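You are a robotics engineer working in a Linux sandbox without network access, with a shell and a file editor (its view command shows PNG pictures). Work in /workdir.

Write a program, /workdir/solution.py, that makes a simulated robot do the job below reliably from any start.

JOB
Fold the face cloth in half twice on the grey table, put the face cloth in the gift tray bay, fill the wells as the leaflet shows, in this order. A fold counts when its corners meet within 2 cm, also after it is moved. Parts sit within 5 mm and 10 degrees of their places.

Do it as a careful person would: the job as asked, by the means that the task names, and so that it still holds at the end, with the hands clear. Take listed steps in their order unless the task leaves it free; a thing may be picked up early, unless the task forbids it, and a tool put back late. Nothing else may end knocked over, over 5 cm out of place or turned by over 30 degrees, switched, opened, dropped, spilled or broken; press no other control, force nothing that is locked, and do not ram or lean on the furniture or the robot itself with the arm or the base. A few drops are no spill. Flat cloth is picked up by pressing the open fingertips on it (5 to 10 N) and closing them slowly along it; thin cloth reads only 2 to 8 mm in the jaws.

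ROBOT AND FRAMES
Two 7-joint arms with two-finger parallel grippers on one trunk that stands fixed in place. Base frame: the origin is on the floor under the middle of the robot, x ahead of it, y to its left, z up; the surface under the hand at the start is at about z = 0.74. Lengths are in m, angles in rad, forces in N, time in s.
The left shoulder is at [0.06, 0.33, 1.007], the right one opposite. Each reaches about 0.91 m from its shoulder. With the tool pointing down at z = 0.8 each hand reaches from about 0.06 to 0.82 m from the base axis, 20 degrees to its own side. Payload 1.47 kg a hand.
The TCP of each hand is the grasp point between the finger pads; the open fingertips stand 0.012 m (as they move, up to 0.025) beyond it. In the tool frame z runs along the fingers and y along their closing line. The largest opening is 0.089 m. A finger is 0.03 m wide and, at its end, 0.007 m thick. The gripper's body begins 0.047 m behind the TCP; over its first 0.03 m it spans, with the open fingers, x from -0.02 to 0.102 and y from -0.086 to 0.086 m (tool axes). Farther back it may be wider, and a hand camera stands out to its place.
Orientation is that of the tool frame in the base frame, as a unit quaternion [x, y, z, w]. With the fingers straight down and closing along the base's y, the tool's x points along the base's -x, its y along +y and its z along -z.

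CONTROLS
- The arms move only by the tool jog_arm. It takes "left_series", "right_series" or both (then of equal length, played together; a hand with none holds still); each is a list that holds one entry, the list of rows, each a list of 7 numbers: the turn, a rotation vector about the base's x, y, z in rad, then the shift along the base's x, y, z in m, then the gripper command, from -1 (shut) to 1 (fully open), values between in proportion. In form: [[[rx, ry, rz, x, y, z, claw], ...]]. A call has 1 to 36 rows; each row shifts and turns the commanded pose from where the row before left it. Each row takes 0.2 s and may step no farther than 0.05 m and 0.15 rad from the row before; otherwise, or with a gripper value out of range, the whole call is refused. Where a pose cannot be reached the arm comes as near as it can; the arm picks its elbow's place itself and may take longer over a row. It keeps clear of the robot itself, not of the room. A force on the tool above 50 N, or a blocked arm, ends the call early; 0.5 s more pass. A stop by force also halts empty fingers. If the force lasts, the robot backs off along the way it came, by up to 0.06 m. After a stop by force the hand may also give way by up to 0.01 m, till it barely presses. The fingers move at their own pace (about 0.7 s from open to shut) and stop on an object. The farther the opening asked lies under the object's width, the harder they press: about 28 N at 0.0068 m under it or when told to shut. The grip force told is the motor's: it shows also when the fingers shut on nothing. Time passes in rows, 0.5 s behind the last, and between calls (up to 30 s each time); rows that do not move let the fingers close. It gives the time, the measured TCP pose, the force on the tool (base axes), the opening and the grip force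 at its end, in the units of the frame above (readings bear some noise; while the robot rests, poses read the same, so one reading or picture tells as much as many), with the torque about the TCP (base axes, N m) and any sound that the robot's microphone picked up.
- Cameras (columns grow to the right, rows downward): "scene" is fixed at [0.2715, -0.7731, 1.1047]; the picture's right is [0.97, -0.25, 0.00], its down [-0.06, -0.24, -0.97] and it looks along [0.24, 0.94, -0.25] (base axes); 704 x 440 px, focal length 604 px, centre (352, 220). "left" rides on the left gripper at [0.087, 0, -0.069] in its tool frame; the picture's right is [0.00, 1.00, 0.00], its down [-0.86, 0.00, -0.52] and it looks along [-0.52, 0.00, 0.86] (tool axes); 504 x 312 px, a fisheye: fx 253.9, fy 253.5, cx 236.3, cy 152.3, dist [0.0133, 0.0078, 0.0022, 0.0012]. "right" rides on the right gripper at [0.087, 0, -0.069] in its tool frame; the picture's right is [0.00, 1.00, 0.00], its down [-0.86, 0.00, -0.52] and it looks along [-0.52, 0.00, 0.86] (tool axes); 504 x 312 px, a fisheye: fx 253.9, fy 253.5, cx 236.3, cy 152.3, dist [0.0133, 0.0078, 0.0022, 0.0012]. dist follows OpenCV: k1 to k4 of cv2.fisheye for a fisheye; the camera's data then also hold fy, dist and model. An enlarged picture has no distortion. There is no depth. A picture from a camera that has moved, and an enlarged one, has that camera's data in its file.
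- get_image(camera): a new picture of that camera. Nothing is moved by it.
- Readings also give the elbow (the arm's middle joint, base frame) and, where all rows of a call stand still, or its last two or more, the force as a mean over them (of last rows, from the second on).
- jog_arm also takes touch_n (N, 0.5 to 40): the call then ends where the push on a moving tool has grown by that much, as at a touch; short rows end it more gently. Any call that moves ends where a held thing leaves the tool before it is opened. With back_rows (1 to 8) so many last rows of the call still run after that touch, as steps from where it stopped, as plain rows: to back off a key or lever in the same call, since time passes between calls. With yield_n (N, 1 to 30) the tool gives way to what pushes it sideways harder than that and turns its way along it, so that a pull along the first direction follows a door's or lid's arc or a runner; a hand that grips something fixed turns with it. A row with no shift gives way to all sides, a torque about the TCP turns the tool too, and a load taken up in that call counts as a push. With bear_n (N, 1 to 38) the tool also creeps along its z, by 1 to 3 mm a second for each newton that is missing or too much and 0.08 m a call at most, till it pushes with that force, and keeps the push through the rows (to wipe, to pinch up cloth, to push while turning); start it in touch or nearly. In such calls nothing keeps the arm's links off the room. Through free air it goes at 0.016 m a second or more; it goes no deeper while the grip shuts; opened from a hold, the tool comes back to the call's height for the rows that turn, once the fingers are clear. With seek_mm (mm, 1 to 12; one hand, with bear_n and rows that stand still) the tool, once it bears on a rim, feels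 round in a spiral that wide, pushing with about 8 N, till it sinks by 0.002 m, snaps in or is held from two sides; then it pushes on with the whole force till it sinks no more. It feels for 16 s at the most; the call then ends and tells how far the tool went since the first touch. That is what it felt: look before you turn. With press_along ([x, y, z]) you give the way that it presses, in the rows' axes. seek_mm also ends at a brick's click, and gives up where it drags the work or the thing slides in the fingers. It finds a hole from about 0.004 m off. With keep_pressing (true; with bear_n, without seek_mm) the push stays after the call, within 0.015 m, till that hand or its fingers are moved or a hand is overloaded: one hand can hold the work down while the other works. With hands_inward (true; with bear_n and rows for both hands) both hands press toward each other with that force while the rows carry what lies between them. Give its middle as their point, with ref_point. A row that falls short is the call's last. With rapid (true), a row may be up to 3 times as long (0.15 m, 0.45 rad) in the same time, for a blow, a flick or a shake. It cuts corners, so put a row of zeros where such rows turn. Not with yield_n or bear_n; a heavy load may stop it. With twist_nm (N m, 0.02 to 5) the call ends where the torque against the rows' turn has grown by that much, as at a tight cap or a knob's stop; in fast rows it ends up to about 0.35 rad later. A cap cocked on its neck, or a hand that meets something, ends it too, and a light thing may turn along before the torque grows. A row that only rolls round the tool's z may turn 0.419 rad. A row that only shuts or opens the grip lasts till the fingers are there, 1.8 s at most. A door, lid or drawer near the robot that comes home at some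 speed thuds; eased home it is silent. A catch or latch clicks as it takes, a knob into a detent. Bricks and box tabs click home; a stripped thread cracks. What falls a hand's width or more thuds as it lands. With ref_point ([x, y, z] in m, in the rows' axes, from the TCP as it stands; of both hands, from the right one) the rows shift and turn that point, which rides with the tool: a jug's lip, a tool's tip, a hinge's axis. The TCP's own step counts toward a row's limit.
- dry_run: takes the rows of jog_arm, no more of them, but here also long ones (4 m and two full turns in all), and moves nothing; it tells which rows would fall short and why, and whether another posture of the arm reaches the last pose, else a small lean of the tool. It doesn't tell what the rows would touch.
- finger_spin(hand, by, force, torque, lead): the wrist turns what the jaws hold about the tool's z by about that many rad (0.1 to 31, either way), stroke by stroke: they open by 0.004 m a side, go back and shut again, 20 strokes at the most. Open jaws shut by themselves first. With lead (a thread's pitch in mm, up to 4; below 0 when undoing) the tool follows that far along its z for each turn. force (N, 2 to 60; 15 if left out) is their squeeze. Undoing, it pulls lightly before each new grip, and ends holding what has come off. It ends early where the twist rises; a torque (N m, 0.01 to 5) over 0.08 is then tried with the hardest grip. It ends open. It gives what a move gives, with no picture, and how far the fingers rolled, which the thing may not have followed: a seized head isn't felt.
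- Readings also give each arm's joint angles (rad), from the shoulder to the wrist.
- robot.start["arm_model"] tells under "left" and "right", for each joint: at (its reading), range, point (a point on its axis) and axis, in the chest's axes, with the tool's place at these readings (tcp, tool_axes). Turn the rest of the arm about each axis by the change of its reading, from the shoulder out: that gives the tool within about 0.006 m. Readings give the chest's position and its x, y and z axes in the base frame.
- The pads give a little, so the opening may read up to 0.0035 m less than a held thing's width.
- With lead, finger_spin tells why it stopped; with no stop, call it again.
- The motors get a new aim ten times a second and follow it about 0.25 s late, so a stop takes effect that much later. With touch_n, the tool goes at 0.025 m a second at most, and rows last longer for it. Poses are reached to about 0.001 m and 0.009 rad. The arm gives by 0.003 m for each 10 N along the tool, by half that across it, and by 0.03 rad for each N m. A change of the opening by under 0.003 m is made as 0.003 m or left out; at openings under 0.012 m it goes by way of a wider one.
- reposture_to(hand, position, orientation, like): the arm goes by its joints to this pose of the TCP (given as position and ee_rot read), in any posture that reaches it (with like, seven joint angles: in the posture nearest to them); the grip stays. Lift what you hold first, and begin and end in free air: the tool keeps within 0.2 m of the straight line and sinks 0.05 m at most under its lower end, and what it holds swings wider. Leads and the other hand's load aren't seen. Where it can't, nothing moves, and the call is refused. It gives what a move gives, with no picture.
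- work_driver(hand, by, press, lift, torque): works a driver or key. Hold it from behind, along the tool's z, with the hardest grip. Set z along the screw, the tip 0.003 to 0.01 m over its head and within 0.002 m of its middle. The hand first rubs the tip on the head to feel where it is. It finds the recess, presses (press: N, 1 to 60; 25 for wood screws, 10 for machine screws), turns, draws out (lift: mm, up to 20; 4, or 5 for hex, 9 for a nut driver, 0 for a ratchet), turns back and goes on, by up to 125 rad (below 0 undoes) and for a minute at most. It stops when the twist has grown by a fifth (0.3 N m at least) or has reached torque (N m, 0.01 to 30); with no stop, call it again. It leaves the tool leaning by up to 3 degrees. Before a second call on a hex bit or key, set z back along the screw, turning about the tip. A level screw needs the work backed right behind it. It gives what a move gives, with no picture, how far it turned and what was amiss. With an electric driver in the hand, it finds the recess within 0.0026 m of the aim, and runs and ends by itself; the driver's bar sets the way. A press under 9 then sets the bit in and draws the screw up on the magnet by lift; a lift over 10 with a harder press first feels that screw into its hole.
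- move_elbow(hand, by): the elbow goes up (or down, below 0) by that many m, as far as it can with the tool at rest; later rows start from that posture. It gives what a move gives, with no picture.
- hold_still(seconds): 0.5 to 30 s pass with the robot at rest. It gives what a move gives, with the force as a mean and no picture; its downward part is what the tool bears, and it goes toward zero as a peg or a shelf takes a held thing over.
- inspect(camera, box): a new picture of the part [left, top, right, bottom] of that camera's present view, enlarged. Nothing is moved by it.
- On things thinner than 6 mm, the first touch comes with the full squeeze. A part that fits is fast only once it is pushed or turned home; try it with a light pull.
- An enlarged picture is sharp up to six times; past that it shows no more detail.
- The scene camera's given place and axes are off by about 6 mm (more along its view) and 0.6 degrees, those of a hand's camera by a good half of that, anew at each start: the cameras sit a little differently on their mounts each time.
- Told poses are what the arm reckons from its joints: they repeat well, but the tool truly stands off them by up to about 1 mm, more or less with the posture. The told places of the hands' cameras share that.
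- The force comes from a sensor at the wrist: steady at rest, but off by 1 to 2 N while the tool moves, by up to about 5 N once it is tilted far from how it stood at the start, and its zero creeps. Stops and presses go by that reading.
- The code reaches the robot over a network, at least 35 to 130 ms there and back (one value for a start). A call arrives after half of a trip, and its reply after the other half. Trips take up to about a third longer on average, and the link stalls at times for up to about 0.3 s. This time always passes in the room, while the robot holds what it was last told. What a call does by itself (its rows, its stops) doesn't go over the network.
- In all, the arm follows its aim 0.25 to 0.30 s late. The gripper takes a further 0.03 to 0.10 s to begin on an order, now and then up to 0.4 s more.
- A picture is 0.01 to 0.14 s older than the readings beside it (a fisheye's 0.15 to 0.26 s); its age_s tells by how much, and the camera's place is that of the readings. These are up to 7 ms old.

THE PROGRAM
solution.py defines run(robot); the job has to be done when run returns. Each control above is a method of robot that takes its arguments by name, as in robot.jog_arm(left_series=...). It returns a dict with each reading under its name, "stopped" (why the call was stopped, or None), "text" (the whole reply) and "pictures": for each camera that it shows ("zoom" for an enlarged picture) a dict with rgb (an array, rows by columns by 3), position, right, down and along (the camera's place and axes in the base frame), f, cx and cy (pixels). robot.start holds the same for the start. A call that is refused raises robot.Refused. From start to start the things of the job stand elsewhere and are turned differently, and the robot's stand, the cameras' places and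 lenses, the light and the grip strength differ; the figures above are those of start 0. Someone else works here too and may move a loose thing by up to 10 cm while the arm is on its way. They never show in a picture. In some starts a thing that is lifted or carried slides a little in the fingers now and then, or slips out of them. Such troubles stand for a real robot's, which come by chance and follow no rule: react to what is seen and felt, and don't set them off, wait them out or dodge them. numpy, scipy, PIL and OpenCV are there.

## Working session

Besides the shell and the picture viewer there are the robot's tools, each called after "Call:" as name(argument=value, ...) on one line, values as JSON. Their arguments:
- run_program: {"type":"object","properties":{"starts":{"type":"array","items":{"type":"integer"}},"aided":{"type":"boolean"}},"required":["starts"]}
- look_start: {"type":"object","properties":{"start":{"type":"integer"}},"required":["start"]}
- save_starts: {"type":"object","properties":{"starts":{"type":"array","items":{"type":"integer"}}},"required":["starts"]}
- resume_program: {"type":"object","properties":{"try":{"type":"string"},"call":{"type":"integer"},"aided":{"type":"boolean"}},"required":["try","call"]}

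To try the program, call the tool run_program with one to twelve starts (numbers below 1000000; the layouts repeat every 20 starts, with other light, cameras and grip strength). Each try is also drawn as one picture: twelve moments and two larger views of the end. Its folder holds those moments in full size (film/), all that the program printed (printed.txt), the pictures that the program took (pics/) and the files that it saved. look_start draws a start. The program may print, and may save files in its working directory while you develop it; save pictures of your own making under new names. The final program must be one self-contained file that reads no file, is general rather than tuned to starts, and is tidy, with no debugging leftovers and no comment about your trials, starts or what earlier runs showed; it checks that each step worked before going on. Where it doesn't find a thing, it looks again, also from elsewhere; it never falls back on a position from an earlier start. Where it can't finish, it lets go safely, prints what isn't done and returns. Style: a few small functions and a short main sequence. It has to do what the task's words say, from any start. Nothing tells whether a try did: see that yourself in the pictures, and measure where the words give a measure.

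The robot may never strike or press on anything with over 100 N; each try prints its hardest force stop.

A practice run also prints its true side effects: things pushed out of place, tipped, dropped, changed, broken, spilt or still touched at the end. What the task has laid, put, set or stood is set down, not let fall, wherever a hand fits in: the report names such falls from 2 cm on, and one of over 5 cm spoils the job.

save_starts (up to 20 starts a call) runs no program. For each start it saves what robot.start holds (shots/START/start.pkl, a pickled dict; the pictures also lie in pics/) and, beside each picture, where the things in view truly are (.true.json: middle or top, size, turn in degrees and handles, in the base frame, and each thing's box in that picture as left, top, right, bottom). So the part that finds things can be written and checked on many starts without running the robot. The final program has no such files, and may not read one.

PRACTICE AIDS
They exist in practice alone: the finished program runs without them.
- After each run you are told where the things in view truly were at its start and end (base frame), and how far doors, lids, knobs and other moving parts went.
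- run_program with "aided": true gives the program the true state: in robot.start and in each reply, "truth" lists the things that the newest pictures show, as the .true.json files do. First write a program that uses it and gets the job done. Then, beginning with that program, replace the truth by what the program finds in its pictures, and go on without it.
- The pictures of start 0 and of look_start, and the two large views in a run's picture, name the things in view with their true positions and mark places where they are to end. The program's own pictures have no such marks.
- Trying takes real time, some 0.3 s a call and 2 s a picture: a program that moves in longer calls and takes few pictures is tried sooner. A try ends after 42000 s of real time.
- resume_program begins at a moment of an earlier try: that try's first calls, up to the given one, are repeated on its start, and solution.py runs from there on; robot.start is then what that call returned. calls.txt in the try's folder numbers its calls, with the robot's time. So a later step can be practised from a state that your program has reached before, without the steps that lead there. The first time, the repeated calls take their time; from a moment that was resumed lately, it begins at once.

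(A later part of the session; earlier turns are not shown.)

```bash
cd /workdir; cat src/e_stray.py; cat dev.py
```

```text
# ---------------------------------------------------------------- seeing a part that fell

Stray = namedtuple("Stray", "kind middle axis")  # the axis runs from the foot to the top


def kind_map(picture, kind, known):
    """Per pixel: the colour's logarithm, and whether it is that of such a part's body and of its cap; nan on known parts."""
    hue, saturation, brightness = cv2.split(cv2.cvtColor(np.nan_to_num(picture["rgb"]), cv2.COLOR_RGB2HSV))
    table = np.percentile(brightness[saturation < 0.2], 65)
    body = cap = (saturation < 0.2) & (brightness > min(1.2 * table, (table + 230) / 2))
    if kind == "vial":
        body, cap = 0.7 * body + (is_brown(hue, saturation, brightness) & (saturation > 0.6)), brightness < 0.55 * table
    elif kind != "balm":
        body = cap = is_soap(kind, hue, saturation)
    layers = np.dstack([np.log(picture["rgb"] + 10), body, cap]).astype(np.float32)
    layers[np.isnan(picture["rgb"][..., 0])] = np.nan
    bodies = [at_height(at, (TABLE + top) / 2) + rims(radius + 2 * MM, top - TABLE) for at, radius, top in known]
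    return without(dict(picture, rgb=layers), bodies)


def read(picture, points):
    """What a picture holds at points in space; nan outside it."""
    uv, (rows, columns) = np.rint(pixels(picture, points)).astype(int), picture["rgb"].shape[:2]
    inside = (uv >= 0).all(-1) & (uv < [columns, rows]).all(-1)
    return np.where(inside[..., None], picture["rgb"][uv[..., 1] % rows, uv[..., 0] % columns], np.nan)


def likeness(maps, shape, middles, axes, slack):
    """For many poses of a part, how well (up to 1) its outline and colours agree with the pictures."""
    levels = np.r_[np.tile(np.linspace(0.05, 0.95, 8), 2), np.zeros(5), np.ones(5)][:, None]
    arc = np.radians([30, 60, 90, 120, 150])
    around = np.r_[np.zeros(8), np.full(8, np.pi), -arc, arc][:, None]
    radii, scores = np.where(levels < 0.76, shape.width / 2, shape.top), []
    for picture in maps:
        sight = middles - picture["position"]
        side = unit(np.cross(axes, sight))
        outer = np.cross(side, axes) * -np.sign((axes * sight).sum(-1, keepdims=True))
        spokes = np.cos(around) * side[:, None] + np.sin(around) * outer[:, None]
        core, inner, beyond = (read(picture, middles[:, None] + (levels - 0.5) * (shape.height + 2 * grown) * axes[:, None]
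                                    + (radii + grown) * spokes) for grown in (-6 * MM, -slack, slack))
        colour = np.where(levels[:, 0] < 0.76, core[..., 3], core[..., 4]) * (1 - 0.7 * beyond[..., 3])
        edge = dist(inner[..., :3], beyond[..., :3])
        scores.append(np.nan_to_num(colour * (edge + 0.05) / (edge + 0.3), nan=0.2).mean(1))
    return np.mean(scores, 0)


def half_height(shape, axes):
    """How far a part reaches below its middle."""
    return abs(axes[..., 2]) * shape.height / 2 + dist(axes[..., :2], 0) * shape.width / 2


def fit_stray(pictures, kind, near, known):
    """The pose of a part that lies anyhow within 0.1 of a place, off the `known` parts; and how well it fits."""
    shape, maps, chance = SHAPES[kind], [kind_map(picture, kind, known) for picture in pictures], np.random.default_rng(0)
    middles = np.vstack([at_height(grid(near, 0.1)[::3, ::3], TABLE + z).reshape(-1, 3) for z in np.arange(0.009, 0.07, 0.005)])
    shown = np.array([read(picture, middles)[:, 3] for picture in maps])
    middles = middles[((shown > 0).sum(0) >= 2) & ~(shown == 0).any(0)]
    if not len(middles):
        return None, 0
    middles, axes = chance.choice(middles, 3000), chance.normal(size=(3000, 3))
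    for spread in np.geomspace(0.5, 0.02, 14):
        axes = unit(axes)
        middles[:, 2] = np.maximum(middles[:, 2], TABLE + half_height(shape, axes))
        scores = likeness(maps, shape, middles, axes, (1 + 5 * spread) * MM)
        best = np.argsort(-scores)[:100]
        stray = Stray(kind, middles[best[0]], axes[best[0]])
        middles, axes = (np.tile(kept[best], (12, 1)) + np.r_[np.zeros((100, 3)), chance.normal(0, size * spread, (1100, 3))]
                         for kept, size in ((middles, 0.014), (axes, 0.8)))
        axes[-200:] *= -1
    return stray, scores.max()


def sight_stray(scene, kind, spot):
    """A part near a spot that is not among the known ones, and how well it shows. Tall ones may stand, also on the foam."""
    pictures, shape, known = scene.all_round(spot), SHAPES[kind], scene.standing()
    for ground in (TABLE, FOAM) if shape is not SOAP else ():
        for part in find_parts(pictures, grid(spot, 0.11), ground=ground):
            if part.kind == kind and all(dist(part.at, at) > 0.012 for at, _, _ in known):
                return Stray(kind, at_height(part.at, ground + shape.height / 2), UP), 1
    return fit_stray(pictures, kind, spot, known)


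def find_stray(scene, kind, near):
    """Looks for a part that is astray round a place, then further and further from it. None if there is none."""
    scene.arms.asked["right"] = OPEN
    spots = [np.array([x, scene.tray[1] + y]) for x in scene.edge + np.array([0.08, 0.22, 0.36]) for y in (-0.16, 0, 0.16, 0.32)]
    for spot in [near, *sorted(spots, key=lambda spot: dist(spot, near))]:
        stray, score = sight_stray(scene, kind, spot)
        if score > 0.35 and dist(stray.middle[:2], spot) > 0.06:
            stray, score = sight_stray(scene, kind, stray.middle[:2])
        if score > 0.45:
            return stray
    return None


def shows_boss(picture, xy):
    """Whether the soap at a place shows the raised middle of its top side."""
    return roundness([picture], grid(xy, 0.03), TABLE + SOAP.height, 0.0075)[26:35, 26:35].max() > 0.25


def cap_side(picture, middle, axis):
    """1 if a lying balm's cap lies toward `axis`, else -1: the cap's edge shows as a thin dark line."""
    strip = grid((0, 0), (0.024, 0.005))
    light = colours(picture, middle[:2] + strip[..., :1] * axis[:2] + strip[..., 1:] * toward(heading(axis) + 90), TABLE + BALM.width)
    line = np.median(cv2.morphologyEx(light.mean(2), cv2.MORPH_BLACKHAT, np.ones((5, 1))), 1)
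    return 1 if line[-12:-3].max() > line[3:12].max() else -1


def settled(scene, stray):
    """The exact pose of a part that stands or lies on the bare table; None if it leans or rests on something."""
    shape = SHAPES[stray.kind]
    axis = UP * np.sign(stray.axis[2]) if abs(stray.axis[2]) > 0.7 else unit(stray.axis * [1, 1, 0])
    middle = at_height(stray.middle[:2], TABLE + half_height(shape, axis))
    if off_tray(scene.tray, middle[:2]) < shape.width / 2 or axis @ stray.axis < 0.85 or stray.middle[2] > middle[2] + 0.01:
        return None
    picture = scene.arms.look("right", middle + half_height(shape, axis) * UP, 20, 0.17, 0.05)
    if shape is SOAP and axis[2]:
        if circle(picture, middle[:2], TABLE + shape.height, shape.width / 2 - 0.7 * MM) is None:
            return None
        axis = UP if shows_boss(picture, middle[:2]) else -UP
    elif shape is BALM:
        axis = UP if axis[2] else axis * cap_side(picture, middle, axis)
    return Stray(stray.kind, middle, axis)


# ---------------------------------------------------------------- putting a fallen part right

TURNING_LEANS = np.linspace(-30, 60, 7)


def turning_points(facing):
    """The low points that hand, camera and part sweep in tipping the part over, from its place on the table."""
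    body = [[x, y, -back] for x in np.arange(-0.03, 0.12, 0.028) for y in np.arange(-0.07, 0.08, 0.02)
            for back in np.arange(0.07, 0.18, 0.025) if x < 0.04 or abs(y) < 0.04]
    turns = [tool(facing, lean) for lean in TURNING_LEANS]
    points = np.vstack([np.r_[finger_points(turn, 0.055), body @ turn.T] for turn in turns] + [rims(0.012, 0.08, tool(facing)[:, 0])])
    return points[points[:, 2] < 0.07] + 0.012 * UP


def turning_reach(xy, facing):
    turns = [tool(facing, lean) for lean in TURNING_LEANS[[0, -1]]]
    return all(in_reach("right", tips_at(xy, TABLE, turn), turn, 0.02) for turn in turns)


def turning_facing(scene, stray):
    """A facing with which a part can be tipped over where it lies, or None."""
    xy = stray.middle[:2]
    facings = (90, 75, 105) if stray.axis[2] else [heading(stray.axis) % 180]
    return next((facing for facing in facings if abs(facing - 90) < 40 and xy[0] > scene.edge + 0.04 and turning_reach(xy, facing)
                 and scene.room(at_height(xy, TABLE) + turning_points(facing)) > 0.004), None)


def turning_place(scene):
    """The place for tipping a part over with the fewest others in the way, and the zone that has to be clear for it."""
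    points = turning_points(90)
    swept = {shape.height: KDTree(points[points[:, 2] < shape.height + 0.01, :2]) for shape in SHAPES.values()}

    def zone(place):
        return lambda xy, shape: swept[shape.height].query(xy - place)[0] - shape.width / 2 - 0.012

    places = grid((scene.edge + 0.085, scene.tray[1] + 0.05), (0.025, 0.12))[::12, ::12].reshape(-1, 2)
    place = min(places, key=lambda at: len(in_way(scene, zone(at))) + 9 * (not turning_reach(at, 90)) - at[0])
    return place, zone(place)


def reach_down(arms, shape, tips, turn):
    """Brings the open fingers round a part with their tips at a point, or as low as they get."""
    opening, grasp = shape.width + 0.018, tips - turn[:, 2] * tip_length(shape.width)
    arms.travel(right=Via(at_height(grasp[:2], TABLE + 0.14), turn, opening))
    arms.move({"right": [Via(at_height(grasp[:2], max(grasp[2] + 0.04, TABLE + 0.1)), turn), Via()]})
    if arms.move({"right": [Via(grasp, turn)]}, touch_n=3):
        arms.move({"right": [Via(arms.pose("right")[0] + (MM + tip_length(shape.width) - tip_length(opening)) * UP)]})


def grip(arms, shape, middle):
    """Closes the fingers on a part. Gives its middle in the tool frame, or None."""
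    arms.move({"right": [Via(opening=0.0), Via()]})
    tcp, turn = arms.pose("right")
    return (middle - tcp) @ turn * [1, 0, 1] if holds(arms, shape) else None


def best_hold(scene, stray, chance):
    """The place of the fingertips and the turn that take a part across its axis with much room; not always the same."""
    shape, upright = SHAPES[stray.kind], abs(stray.axis[2]) > 0.75
    depth = 0.003 if shape is SOAP else 0.0 if upright else shape.width / 2 + 0.003

    def hold(facing, shift):
        turn = tool(facing, min(least_lean("right", stray.middle[:2], TABLE + 0.03, facing), 30))
        turn = within_reach("right", Via(tips_at(stray.middle[:2], TABLE + 0.02, turn), turn), stray.middle).turn
        tips = stray.middle + shift * stray.axis + 0.015 * turn[2, 0] * at_height(toward(facing), 1)
        room = scene.room(tips + finger_points(turn, shape.width + 0.018))
        merit = min(room, 0.006) - 0.1 * abs(shift) - 0.02 * turn[2, 2] - 2e-5 * abs(facing - 40) + 0.002 * chance.random()
        return merit, tips - depth * UP, turn

    facings = range(-70, 121, 10) if upright else [f for f in heading(stray.axis) + np.arange(-360, 361, 180) if -70 < f < 130]
    shifts = (0,) if upright or shape is SOAP else (-0.02, -0.01, 0, 0.01 * (shape is BALM))
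    return max((hold(facing, shift) for facing in facings for shift in shifts), key=lambda way: way[0])[1:]


def move_aside(scene, stray, chance, place=None):
    """Takes a part as it lies and lays it on the turning place, or else on a free spot. Gives where it is let go."""
    arms, shape = scene.arms, SHAPES[stray.kind]
    tips, turn = best_hold(scene, stray, chance)
    facing, lean = facing_and_lean(turn)
    if shape is not SOAP:
        slope = np.degrees(np.arctan2(stray.axis[2], stray.axis[:2] @ toward(facing)))
        lean = np.clip(lean - ((slope + 45) % 90 - 45), -20, 50)
    xy, facing = free_spot(scene, stray.kind, stray.middle[:2], lean) if place is None else (place, 90)
    reach_down(arms, shape, tips, turn)
    middle = grip(arms, shape, stray.middle)
    if middle is not None:
        turns = turns_to(arms, tool(facing, lean), 8 + int(dist(xy, stray.middle[:2]) / 0.022))
        load = np.r_[finger_points(turn, shape.width) + tips - stray.middle, rims(shape.width / 2, shape.height, stray.axis)] @ turn
        route = low_route(scene, np.array([load @ t.T for t in turns]), stray.middle[:2], xy)
        way = [foot_at(middle, at[:2], at[2] + 0.005, t) for at, t in zip(route, turns)]
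        if follow(scene, shape, middle, [Via(arms.pose("right")[0] + 0.02 * UP)] + way):
            arms.move({"right": [foot_at(middle, xy, TABLE, turns[-1])]}, touch_n=3)
    let_go(arms, shape)
    return stray.middle[:2] if middle is None else foot_place(arms, middle)[:2]


def tip_over(scene, stray, facing):
    """Stands a part up by quarter turns about the closing line. Between two of them it rests within the loose fingers."""
    arms, shape, xy = scene.arms, SHAPES[stray.kind], stray.middle[:2]
    way = 1 if stray.axis[2] or stray.axis[:2] @ toward(facing) > 0 else -1
    turns, ahead = [tool(facing, lean) for lean in TURNING_LEANS[::way]], way * at_height(toward(facing), 0)
    heights = [half_height(shape, axis) for axis in ((-UP, ahead, UP) if stray.axis[2] else (ahead, UP))]
    for stroke, (before, after) in enumerate(zip(heights, heights[1:])):
        below, behind = np.minimum(np.array([before, after]) - 0.002 - 0.015 * abs(np.array(turns)[[0, -1], 2, 0]), 0.01)
        tips = at_height(xy, TABLE + before - below) - behind * ahead
        if stroke == 0:
            reach_down(arms, shape, tips, turns[0])
        else:
            back = [Via(tips_at(tips[:2], TABLE + 0.003, turn, shape.width), turn) for turn in turns[::-1]]
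            arms.move({"right": [Via(opening=shape.width + 0.008), Via(), *back, Via()]})
        middle = grip(arms, shape, at_height(xy, TABLE + before))
        if middle is None:
            break
        arc = [foot_at(middle, xy, TABLE + 0.007 + before * np.cos(angle) + after * np.sin(angle), turn)
               for angle, turn in zip(np.linspace(0, np.pi / 2, len(turns)), turns)]
        if not follow(scene, shape, middle, arc):
            break
        arms.move({"right": [Via(arc[-1].tcp - 0.012 * UP, arc[-1].turn)]}, touch_n=2)
    let_go(arms, shape)


def stand_up(scene, kind, near):
    """Finds a part that is astray and takes the step that is due, till it stands upright on the table."""
    chance = np.random.default_rng(int(scene.arms.now["time"]))
    for _ in range(8):
        stray = find_stray(scene, kind, near)
        if stray is None:
            return
        near, level = stray.middle[:2], settled(scene, stray)
        facing, (place, zone) = level and turning_facing(scene, level), turning_place(scene)
        if level and level.axis[2] > 0:
            return scene.parts.append(Part(kind, level.middle[:2]))
        if facing:
            tip_over(scene, level, facing)
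        elif not level and abs(stray.axis[2]) > 0.75:
            near = move_aside(scene, stray, chance)
        elif not in_way(scene, zone):
            near = move_aside(scene, level or stray, chance, place)
        else:
            scene.fallen = [stray]
            cleared, scene.fallen = clear_away(scene, zone), []
            if not cleared:
                return


def tidy_up(scene):
    """Looks at everything afresh, and at soaps in new places closely. Parts astray are found and stood on the table."""
    known = scene.parts
    scene.note_tray()
    scene.note_wells()
    scene.note_parts(scene.overview())
    for part in scene.parts:
        if SHAPES[part.kind] is SOAP and all(part.kind != old.kind or dist(part.at, old.at) > 0.012 for old in known):
            level = settled(scene, Stray(part.kind, at_height(part.at, TABLE), UP))
            if level is None or level.axis[2] < 0:
                scene.parts, scene.lost = [p for p in scene.parts if p is not part], part.at
    for kind in scene.missing():
        stand_up(scene, kind, scene.front if scene.lost is None else scene.lost)
"""logging wrappers for development"""
import os,time,pickle,functools,numpy as np
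np.set_printoptions(suppress=True,linewidth=200,precision=4)
def log(*a):
    with open('log.txt','a') as f: print(*a,file=f)
def start_no(): return int(os.getcwd().split('start')[-1].split('_')[0])
class Cap(Exception): pass
class Spy:
    def __init__(s,r): s._r=r; s.start=r.start; s.Refused=r.Refused; s.t=0; s.n=0; s.truth=r.start.get('truth'); s.known={}; s.shots=[]; s.cap=1200
    def true(s,name): return [t for t in s.truth or [] if name in t['name']]
    def __getattr__(s,n):
        def f(**k):
            if s.t>s.cap: raise Cap()
            t=time.time(); r=getattr(s._r,n)(**k); s.t=r.get('time',s.t); s.n+=1
            if 'truth' in r and r['pictures']: s.truth=r['truth']
            keep=[l for l in r['text'].split('\n') if not any(x in l for x in('chest','elbow','joint','torque','ee_rot')) or 'reach' in l or 'stop' in l]
            with open('texts.txt','a') as g: print(s.n,n,'real %.1f'%(time.time()-t),{a:(len(b[0]) if 'series' in a else b) for a,b in k.items()},' | '.join(keep),file=g)
            for l in r['text'].split('\n'):
                if 'out of reach' in l: log('   !!',s.n,l[:170])
            return r
        return f
def fmt(x):
    if isinstance(x,np.ndarray): return str(np.round(x,4)) if x.size<13 else 'arr'
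    if isinstance(x,(tuple,list)): return '('+','.join(fmt(y) for y in x[:12])+')'
    if isinstance(x,float): return '%.4f'%x
    if isinstance(x,dict): return 'dict'
    return str(x) if isinstance(x,(str,int,bool,np.bool_,type(None))) else '.'
def trace(P,spy,names,args=True):
    for n in names.split():
        def w(f,n=n):
            @functools.wraps(f)
            def g(*a,**k):
                r=f(*a,**k); log('%d t=%.1f'%(spy.n,spy.t),n,fmt([x for x in a if fmt(x) not in('.','dict')]) if args else '','->',fmt(r)); return r
            return g
        setattr(P,n,w(getattr(P,n)))
def keep_pictures(P,spy):
    f=P.Arms.picture
    def g(self,hand,point,radius):
        p=f(self,hand,point,radius); q=dict(p,rgb=np.clip(p['rgb'],0,400).astype(np.float16),point=np.array(point))
        pickle.dump((q,spy.truth,{k:v for k,v in self.now.items() if k not in('pictures','truth','text')}),open('pic_%03d.pkl'%spy.n,'wb')); return p
    P.Arms.picture=g
def cloth_truth(spy):
    t=spy.true('face cloth'); return np.array(t[0]['own_corners']) if t else None
def cstr(spy,O):
    c=cloth_truth(spy)
    if c is None: return 'none'
    c=np.rint((c-[*O,.74])*1000).astype(int); t=spy.true('face cloth')[0]
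    d=c[:,None]-c[None]; sp=np.linalg.norm(d[...,:2],axis=2).max()
    if sp<90:
        m=np.rint(c[:,:2].mean(0)).astype(int)
        return 'at %d,%d: '%tuple(m)+' '.join('%d,%d,%d'%tuple(q-[*m,0]) for q in c)+' SPREAD %d/%d open %.2f top %d'%(sp,np.linalg.norm(d,axis=2).max(),t['lies_open'],(t['top_z']-.74)*1000)
    return ' '.join('%d,%d,%d'%tuple(q) for q in c)+' open %.2f top %d'%(t['lies_open'],(t['top_z']-.74)*1000)
def watch_cloth(P,spy):
    """truth of the corners at each picture, and a scene picture after each move with cloth in a hand"""
    import cv2
    O=np.array([t for t in spy.start['truth'] if t['name']=='grey table'][0]['top'][:2]); spy.O=O; spy.on=False; spy.both=False
    f=P.Arms.picture
    def g(self,hand,point,radius):
        p=f(self,hand,point,radius)
        if spy.on: log('   pic',spy.n,hand,cstr(spy,O))
        return p
    P.Arms.picture=g
    m=P.Arms.move
    def h(self,ways,*a,**k):
        r=m(self,ways,*a,**k)
        if spy.on and any(self.asked[x]==0 for x in ways) and (len(ways)==1 or spy.both):
            w=' '.join('%s w%.1f tip%s'%(x[0],self.width(x)*1000,np.rint((self.pose(x)[0]+self.pose(x)[1][:,2]*.0245-[*O,.74])*1000).astype(int)) for x in ways)
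            zoom(P,spy,self.pose(list(ways)[0])[0])
            log('   mv',spy.n,'t%.1f'%spy.t,w,'|',cstr(spy,O),'STOP' if r else '')
        return r
    P.Arms.move=h
def watch_parts(P,spy):
    """true place of the held part against the program's idea, just before it goes in"""
    f=P.insert
    def g(arms,foot,xy,turn):
        spy.get_image(camera='right'); b=P.foot_place(arms,foot)
        c=[t for t in spy.truth if any(k in t['name'] for k in('guest','vial','balm'))]
        if c:
            t=min(c,key=lambda t:np.linalg.norm(np.array(t['centre'])-b-[0,0,.02]))
            log('   held',t['name'],np.round((np.array(t['centre'])-[0,0,t['size'][2]/2]-b)*1000,1),'tilt',t['tilt'])
        t0=spy.t; r=f(arms,foot,xy,turn); log('%d t=%.1f insert %s took %.1f foot z %.1f'%(spy.n,spy.t,r,spy.t-t0,(P.foot_place(arms,foot)[2]-.744)*1000)); return r
    P.insert=g

def zoom(P,spy,p,half=0.13):
    import cv2
    c=spy.start['pictures']['scene']; c=dict(c,axes=P.camera_axes(c),position=np.array(c['position']))
    p=np.array([p[0],p[1],(p[2]+.74)/2]); uv=P.pixels(c,p); h=c['f']*half/np.linalg.norm(p-c['position'])
    H,W=c['rgb'].shape[:2]; box=np.clip([uv[0]-h,uv[1]-.75*h,uv[0]+h,uv[1]+.75*h],0,[W,H,W,H])
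    try: im=spy.inspect(camera='scene',box=[int(v) for v in box])['pictures']['zoom']['rgb']
    except Exception: im=spy.get_image(camera='scene')['pictures']['scene']['rgb']
    cv2.imwrite('sc_%03d.jpg'%spy.n,im[:,:,::-1])

def kind_of(n): return 'vial' if 'vial' in n else 'balm' if 'balm' in n else n.split()[0] if 'guest' in n else None
def nearest(spy,kind,xy):
    c=[t for t in spy.truth or [] if kind_of(t['name'])==kind]
    return min(c,key=lambda t:np.linalg.norm(np.array(t['centre'][:2])-xy[:2])) if c else None
def sstr(P,spy,s):
    if s is None: return 'None'
    t=nearest(spy,s.kind,s.middle)
    out='%s at %s tilt %d head %d'%(s.kind,np.rint((s.middle-[0,0,.74])*1000).astype(int),np.degrees(np.arccos(np.clip(s.axis[2],-1,1))),P.heading(s.axis))
    return out+(' | true tilt %d yaw %d err %s'%(t['tilt'],t['yaw'],np.rint((s.middle-t['centre'])*1000).astype(int)) if t else ' | no truth')
def watch_strays(P,spy):
    def wrap(n,show):
        f=getattr(P,n)
        @functools.wraps(f)
        def g(*a,**k):
            n0=spy.n; r=f(*a,**k); log('%d-%d t=%.0f %s'%(n0,spy.n,spy.t,n),show(r,*a)); return r
        setattr(P,n,g)
    def fit(r,sc,kind,near):
        pickle.dump((kind,near,sc.standing()),open('fit_%03d.pkl'%spy.n,'wb')); return '%.2f '%r[1]+sstr(P,spy,r[0])
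    wrap('sight_stray',fit)
    wrap('settled',lambda r,*a:sstr(P,spy,r))
    wrap('move_aside',lambda r,sc,s,c,*pl:'%s %s'%(fmt(r),'TURN' if pl else 'free'))
    wrap('grip',lambda r,arms,*a:'%s w%.1f %s'%(fmt(r),arms.width('right')*1000,P.facing_and_lean(arms.pose('right')[1]).round()))
    wrap('tip_over',lambda r,sc,s,f:'facing %d'%f)
    wrap('set_down',lambda r,sc,k,*a:'%s %s %s'%(k,r,fmt(sc.parts[-1].at) if r else ''))
    wrap('tidy_up',lambda r,sc:'filled %d missing %s'%(len(sc.filled),sc.missing()))
    wrap('fill',lambda r,sc,w:'%s %s'%(w.kind,r))
    fo=P.follow
    def follow(scene,shape,foot,way):
        t0=spy.t; r=fo(scene,shape,foot,way); arms=scene.arms; b=P.foot_place(arms,foot)
        if not r:
            log('LOST',spy.n,'h%d'%(shape.height*1000),'after %.1f of %d rows'%(spy.t-t0,len(way)),'at',np.rint((b-[*spy.O,.74])*1000).astype(int),'w%.1f'%(arms.width('right')*1000),str(arms.now['stopped'])[:70])
            spy.hold_still(seconds=1); spy.get_image(camera='right')
        elif spy.held: spy.get_image(camera='right')
        c=[t for t in spy.truth or [] if kind_of(t['name']) and abs(t['size'][2]-shape.height)<.001]
        if c and (spy.held or not r):
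            t=min(c,key=lambda t:np.linalg.norm(np.array(t['centre'])-b-[0,0,shape.height/2])); e=(np.array(t['centre'])-[0,0,shape.height/2]-b)*1000
            if not r or abs(e).max()>2.5 or t['tilt']>2: log('   part',kind_of(t['name']),np.rint(e).astype(int),'tilt',t['tilt'])
        return r
    P.follow=follow; spy.held=False
    P.print=lambda *a:log('PRINT',spy.n,*a)
    init=P.Scene.__init__
    def start(self,arms): spy.scene=self; init(self,arms)
    P.Scene.__init__=start
    f=P.Scene.note_wells
    def note_wells(self):
        b=set(self.filled); f(self); a=set(self.filled); spy.scene=self
        if a!=b: log('%d note_wells lost %s gained %s'%(spy.n,[w.kind for w in b-a],[w.kind for w in a-b]))
    P.Scene.note_wells=note_wells
    r=P.Arms.reposture
    def rp(self,hand,via): log('REPOSTURE',spy.n,hand); r(self,hand,via)
    P.Arms.reposture=rp
def report(P,spy):
    spy.cap=1e9; spy.scene.note_tray()
    tr=[t for t in spy.truth or [] if t['name']=='gift tray']
    if not tr: return log('no tray in view')
    a=tr[0]['yaw']-90; a=(a+90)%180-90; tray=np.r_[np.array(tr[0]['centre'][:2])-.0715*P.toward(a+90),a]; out=[]
    for w in P.WELLS:
        xy=P.on_tray(tray,w.at); t=nearest(spy,w.kind,xy)
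        out.append('%s %s'%(w.kind[:3],'?' if t is None else '%d/%d/%d'%(P.dist(t['centre'][:2],xy)*1000,t['foot_top_z'][0]*1000-744,t['tilt'])))
    log('END t=%.0f'%spy.t,' '.join(out))
def induce(P,spy,s,soaps=2,tall=3):
    """practice only: let some parts fall on their way"""
    rng=np.random.default_rng(s); todo=set([*rng.choice(6,soaps,False),*6+rng.choice(5,tall,False)]); fill,follow=P.fill,P.follow; on=[False]
    @functools.wraps(fill)
    def f(scene,well):
        i=P.WELLS.index(well); on[0]=i in todo; todo.discard(i)
        try: return fill(scene,well)
        finally: on[0]=False
    def g(scene,shape,foot,way):
        if not on[0]: return follow(scene,shape,foot,way)
        on[0]=False; k=int(rng.integers(2,len(way)+1)); gap=shape.width+.014
        if k>=len(way)-1: way=way+[way[-1]._replace(tcp=way[-1].tcp+P.at_height(rng.normal(0,.005,2),0)),P.Via(),P.Via(opening=gap),P.Via()]
        else: way=way[:k]+[way[k]._replace(opening=gap),way[k+1]]
        scene.arms.move({'right':way},step=.03); scene.lost=P.foot_place(scene.arms,foot)[:2]; log('DROP',spy.n,k,fmt(P.foot_place(scene.arms,foot))); return False
    P.fill,P.follow=f,g
```

```bash
cd /workdir; for s in 141 145; do echo "== $s"; cat runs/024_start$s/log.txt | cut -c1-170; done
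```

```text
== 141
leaflet 23
35-39 t=66 set_down vial True [ 0.5146 -0.2073]
47-51 t=84 set_down vial True [ 0.5826 -0.2433]
59-63 t=103 set_down balm True [ 0.5786 -0.1833]
71-75 t=122 set_down balm True [ 0.5786 -0.1233]
83-87 t=142 set_down balm True [ 0.4706 -0.2433]
95-99 t=164 set_down vial True [ 0.5306 -0.2113]
107-111 t=182 set_down vial True [ 0.5826 -0.2433]
119-123 t=201 set_down balm True [ 0.5786 -0.1793]
131-135 t=219 set_down balm True [ 0.5786 -0.1233]
143-147 t=239 set_down balm True [ 0.4746 -0.2353]
   !! 150 right hand out of reach, approached as far as the arm can: row 3 (row 3: joint 1 at its end (1 is at the shoulder); short by 0.007 m and 0.017 rad)
REPOSTURE 150 right
163-167 t=269 set_down red True [ 0.4866 -0.0818]
147-167 t=269 fill red False
181-187 t=291 sight_stray 1.00 vial at [658 -97  34] tilt 0 head 0 | true tilt 0 yaw 165 err [ 76 147   0]
187-193 t=298 sight_stray 1.00 vial at [ 667 -158   34] tilt 0 head 0 | true tilt 0 yaw 165 err [85 86  0]
193-193 t=298 settled None
196-197 t=305 grip None w0.0 [50.  0.]
193-198 t=307 move_aside [ 0.6666 -0.1583] free
198-204 t=312 sight_stray 1.00 vial at [ 584 -242   34] tilt 0 head 0 | true tilt 0 yaw 165 err [2 2 0]
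204-210 t=317 sight_stray 1.00 vial at [ 583 -241   34] tilt 0 head 0 | true tilt 0 yaw 165 err [1 3 0]
210-212 t=319 settled vial at [ 583 -241   34] tilt 0 head 0 | true tilt 0 yaw 165 err [1 3 0]
167-212 t=319 tidy_up filled 0 missing []
   part red [ 2 -2  0] tilt 10
225-229 t=342 set_down red True [ 0.4826 -0.0818]
212-229 t=342 fill red False
243-249 t=363 sight_stray 1.00 vial at [655 -97  34] tilt 0 head 0 | true tilt 0 yaw 165 err [ 73 147   0]
249-255 t=370 sight_stray 1.00 vial at [ 668 -160   34] tilt 0 head 0 | true tilt 0 yaw 165 err [86 84  0]
255-255 t=370 settled None
258-259 t=377 grip None w0.0 [30. -0.]
255-260 t=378 move_aside [ 0.6676 -0.1603] free
260-266 t=383 sight_stray 1.00 vial at [ 584 -243   34] tilt 0 head 0 | true tilt 0 yaw 165 err [2 1 0]
266-272 t=391 sight_stray 1.00 vial at [ 584 -245   34] tilt 0 head 0 | true tilt 0 yaw 165 err [ 2 -1  0]
272-274 t=393 settled vial at [ 584 -245   34] tilt 0 head 0 | true tilt 0 yaw 165 err [ 2 -1  0]
229-274 t=393 tidy_up filled 0 missing []
   part red [-3 -1 -1] tilt 0
274-287 t=410 fill red True
   part orange [0 2 0] tilt 4
300-304 t=435 set_down orange True [ 0.4866 -0.0803]
287-304 t=435 fill orange False
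   !! 311 right hand out of reach, approached as far as the arm can: row 1 (row 1: the arm can't take that pose from this posture; short by 0.074 m and 0.279 rad)
REPOSTURE 311 right
321-327 t=462 sight_stray 0.00 None
327-333 t=469 sight_stray 1.00 vial at [715 -98  34] tilt 0 head 0 | true tilt 0 yaw 165 err [133 146   0]
333-339 t=475 sight_stray 1.00 vial at [ 770 -176   34] tilt 0 head 0 | true tilt 0 yaw 165 err [188  68   0]
339-339 t=475 settled None
342-343 t=482 grip None w0.0 [40.  9.]
339-344 t=484 move_aside [ 0.7696 -0.1758] free
344-350 t=491 sight_stray 1.00 vial at [ 775 -184   34] tilt 0 head 0 | true tilt 0 yaw 165 err [193  60   0]
350-350 t=491 settled None
353-354 t=497 grip None w0.0 [40. 10.]
350-355 t=499 move_aside [ 0.7746 -0.1838] free
355-361 t=504 sight_stray 1.00 vial at [ 775 -186   34] tilt 0 head 0 | true tilt 0 yaw 165 err [193  58   0]
361-361 t=504 settled None
364-365 t=510 grip None w0.0 [30.  9.]
361-366 t=512 move_aside [ 0.7746 -0.1858] free
366-372 t=517 sight_stray 1.00 vial at [ 774 -187   34] tilt 0 head 0 | true tilt 0 yaw 165 err [192  57   0]
372-372 t=517 settled None
375-376 t=524 grip None w0.0 [50. 10.]
372-377 t=526 move_aside [ 0.7736 -0.1868] free
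377-383 t=531 sight_stray 1.00 vial at [ 776 -187   34] tilt 0 head 0 | true tilt 0 yaw 165 err [194  57   0]
383-383 t=531 settled None
386-387 t=538 grip None w0.0 [10.  9.]
383-388 t=540 move_aside [ 0.7756 -0.1868] free
388-394 t=544 sight_stray 1.00 vial at [ 775 -187   34] tilt 0 head 0 | true tilt 0 yaw 165 err [193  57   0]
394-394 t=544 settled None
397-398 t=551 grip None w0.0 [40.  9.]
394-399 t=553 move_aside [ 0.7746 -0.1868] free
399-405 t=558 sight_stray 1.00 vial at [ 775 -187   34] tilt 0 head 0 | true tilt 0 yaw 165 err [193  57   0]
405-405 t=558 settled None
408-409 t=564 grip None w0.0 [40.  9.]
405-410 t=566 move_aside [ 0.7746 -0.1868] free
410-416 t=571 sight_stray 1.00 vial at [ 775 -187   34] tilt 0 head 0 | true tilt 0 yaw 165 err [193  57   0]
416-416 t=571 settled None
419-420 t=578 grip None w0.0 [40.  9.]
416-421 t=580 move_aside [ 0.7746 -0.1868] free
304-421 t=580 tidy_up filled 1 missing ['vial']
421-435 t=600 fill orange True
435-448 t=618 fill yellow True
448-461 t=636 fill green True
461-474 t=654 fill blue True
474-487 t=676 fill purple True
487-501 t=701 fill vial True
501-501 t=701 fill vial False
515-521 t=723 sight_stray 0.00 None
521-527 t=731 sight_stray 0.00 None
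527-533 t=737 sight_stray 0.00 None
533-539 t=743 sight_stray 0.00 None
539-545 t=750 sight_stray 1.00 vial at [ 730 -221   50] tilt 0 head 0 | true tilt 90 yaw -90 err [ 3 46 38]
545-551 t=756 sight_stray 1.00 vial at [ 788 -237   50] tilt 0 head 0 | true tilt 0 yaw 117 err [-17  -7  12]
551-551 t=756 settled None
554-555 t=763 grip [-0.0035 -0.      0.0282] w18.0 [40. 11.]
LOST 556 h68 after 5.0 of 18 rows at [-227 -448   44] w0.0 stopped in row 22 (right hand): the held thing left the tool; the comm
   part vial [-14  20 -65] tilt 90
551-559 t=771 move_aside [ 0.5822 -0.237 ] free
559-565 t=776 sight_stray 1.00 vial at [ 579 -223   34] tilt 0 head 0 | true tilt 90 yaw -97 err [11 -6 21]
565-567 t=778 settled vial at [ 579 -223   34] tilt 0 head 0 | true tilt 90 yaw -97 err [11 -6 21]
501-567 t=778 tidy_up filled 7 missing []
567-571 t=781 fill vial False
579 note_wells lost ['vial'] gained []
CAP
END t=804 red 3/0/0 ora 1/0/0 yel 2/0/0 gre 2/0/0 blu 1/0/0 pur 1/0/0 via 86/-6/90 via 54/-6/90 bal 158/-4/0 bal 125/-4/0 bal 94/-4/0
== 145
leaflet 23
35-39 t=62 set_down vial True [0.5776 0.0952]
47-51 t=81 set_down vial True [ 0.5056 -0.0648]
59-63 t=98 set_down balm True [ 0.5776 -0.1368]
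71-75 t=117 set_down balm True [ 0.5176 -0.0048]
83-87 t=136 set_down balm True [0.5216 0.1112]
95-99 t=156 set_down vial True [0.5776 0.0952]
107-111 t=175 set_down vial True [ 0.5056 -0.0648]
119-123 t=191 set_down balm True [ 0.5776 -0.1368]
131-135 t=210 set_down balm True [ 0.5176 -0.0048]
143-147 t=229 set_down balm True [0.5216 0.1112]
147-160 t=246 fill red True
160-173 t=262 fill orange True
173-175 t=263 fill yellow False
175-189 t=277 tidy_up filled 2 missing []
   part yellow [3 0 2] tilt 6
189-203 t=300 fill yellow True
203-217 t=319 fill green True
217-230 t=336 fill blue True
230-232 t=337 fill purple False
240 note_wells lost ['yellow'] gained []
246-252 t=361 sight_stray 0.35 yellow at [645 198  22] tilt 35 head -79 | true tilt 0 yaw -57 err [-146  233    6]
252-258 t=367 sight_stray 0.35 yellow at [650 200  21] tilt 33 head -92 | true tilt 0 yaw -57 err [-141  235    5]
258-264 t=373 sight_stray 0.00 None
264-270 t=379 sight_stray 0.41 yellow at [625 367  18] tilt 20 head -164 | true tilt 0 yaw -57 err [-166  402    2]
270-276 t=385 sight_stray 0.50 yellow at [624 369  19] tilt 22 head -144 | true tilt 0 yaw -57 err [-167  404    3]
276-278 t=388 settled None
   !! 279 right hand out of reach, approached as far as the arm can: row 2 (row 2: the arm is stretched; short by 0.008 m and 0.14 rad)
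REPOSTURE 279 right
   !! 280 right hand out of reach, approached as far as the arm can: row 1 (row 1: the arm is stretched; short by 0.009 m and 0.052 rad)
   !! 282 right hand out of reach, approached as far as the arm can: row 1 (row 1: the arm is stretched; short by 0.001 m and 0.105 rad)
PRINT 282 tidy_up: a hand cannot reach its place
285-298 t=425 fill purple True
298-300 t=426 fill vial False
308 note_wells lost ['red', 'orange'] gained []
314-320 t=448 sight_stray 0.00 None
320-326 t=453 sight_stray 0.00 None
326-332 t=459 sight_stray 0.00 None
332-338 t=464 sight_stray 0.00 None
338-344 t=468 sight_stray 0.00 None
344-350 t=475 sight_stray 0.72 red at [669 -38  16] tilt 7 head -99 | true tilt 0 yaw 23 err [-1 -2  0]
350-350 t=475 settled None
354-355 t=483 grip [-0.0005 -0.      0.0346] w32.5 [50.  0.]
LOST 356 h25 after 0.8 of 12 rows at [-140 -348   43] w0.0 stopped in row 2 (right hand): the held thing left the tool; the comma
   part red [  2   2 -39] tilt 0
350-359 t=488 move_aside [ 0.6685 -0.0372] free
359-365 t=494 sight_stray 0.66 red at [670 -38  15] tilt 6 head 103 | true tilt 0 yaw 23 err [-1 -3 -1]
365-365 t=494 settled None
369-370 t=504 grip None w0.0 [70.  0.]
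365-371 t=506 move_aside [ 0.6699 -0.0384] free
371-377 t=512 sight_stray 0.68 red at [674 -40  14] tilt 3 head -124 | true tilt 0 yaw 26 err [-2 -3 -2]
377-377 t=512 settled None
380-381 t=520 grip [-0.0005  0.      0.0246] w37.6 [50.  0.]
   part red [  2   0 -10] tilt 1
377-385 t=526 move_aside [ 0.5814 -0.04  ] free
385-391 t=532 sight_stray 0.59 red at [583 -42  13] tilt 0 head -19 | true tilt 0 yaw -25 err [-1 -2  1]
391-393 t=533 settled red at [583 -42  12] tilt 0 head 0 | true tilt 0 yaw -25 err [-1 -2  0]
393-399 t=539 sight_stray 0.68 orange at [732 -38  15] tilt 5 head 163 | true tilt 0 yaw 110 err [-1 -1 -1]
399-405 t=545 sight_stray 0.67 orange at [733 -38  16] tilt 10 head -89 | true tilt 0 yaw 110 err [ 0 -1  0]
405-405 t=545 settled None
408-409 t=553 grip [-0.0025 -0.      0.0246] w38.1 [40. 10.]
   part orange [  0   0 -12] tilt 0
405-413 t=560 move_aside [0.577  0.0241] free
413-419 t=566 sight_stray 0.64 orange at [579  23  13] tilt 0 head 110 | true tilt 0 yaw 120 err [ 0 -2  1]
419-421 t=568 settled orange at [579  23  12] tilt 0 head 0 | true tilt 0 yaw 120 err [ 0 -2  0]
421-427 t=573 sight_stray 0.00 None
427-433 t=579 sight_stray 0.00 None
433-439 t=584 sight_stray 0.69 yellow at [792 -40  19] tilt 23 head -123 | true tilt 0 yaw -56 err [-2 -3  3]
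439-439 t=584 settled None
442-443 t=591 grip [-0.0065  0.      0.0247] w37.6 [40. 23.]
   part yellow [  2   3 -15] tilt 0
439-447 t=601 move_aside [ 0.521  -0.1196] free
447-453 t=604 sight_stray 0.58 yellow at [ 522 -119   14] tilt 3 head -119 | true tilt 0 yaw -47 err [-2 -2  2]
453-455 t=606 settled yellow at [ 522 -119   12] tilt 0 head 0 | true tilt 0 yaw -47 err [-2 -2  0]
300-455 t=606 tidy_up filled 3 missing []
455-457 t=608 fill vial False
457-471 t=623 tidy_up filled 3 missing []
471-473 t=626 fill vial False
473-487 t=640 tidy_up filled 3 missing []
487-489 t=643 fill vial False
489-503 t=658 tidy_up filled 3 missing []
503-505 t=661 fill vial False
513 note_wells lost ['purple'] gained []
519-525 t=682 sight_stray 0.00 None
525-531 t=690 sight_stray 0.00 None
531-537 t=694 sight_stray 0.00 None
537-543 t=700 sight_stray 0.66 purple at [795 -93  14] tilt 4 head -58 | true tilt 0 yaw 86 err [ 1 -1 -2]
543-543 t=700 settled None
546-547 t=707 grip [-0.0071 -0.      0.0274] w37.6 [40. 20.]
   part purple [  1   0 -10] tilt 0
543-551 t=716 move_aside [0.5163 0.0523] free
551-557 t=721 sight_stray 0.59 purple at [516  51  13] tilt 0 head -155 | true tilt 0 yaw 115 err [-2 -2  1]
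557-559 t=723 settled purple at [516  51  12] tilt 0 head 0 | true tilt 0 yaw 115 err [-2 -2  0]
505-559 t=723 tidy_up filled 2 missing []
559-572 t=742 fill vial True
572-574 t=744 fill balm False
574-588 t=759 tidy_up filled 3 missing []
588-601 t=779 fill balm True
601-603 t=781 fill balm False
603-617 t=796 tidy_up filled 4 missing []
617-619 t=799 fill balm False
CAP
END t=802 red 89/-4/0 ora 167/-4/0 yel 281/-4/0 gre 0/0/0 blu 1/0/0 pur 312/-4/0 via 40/0/0 via 1/0/0 bal 2/0/0 bal 37/0/0 bal 73/0/0
```

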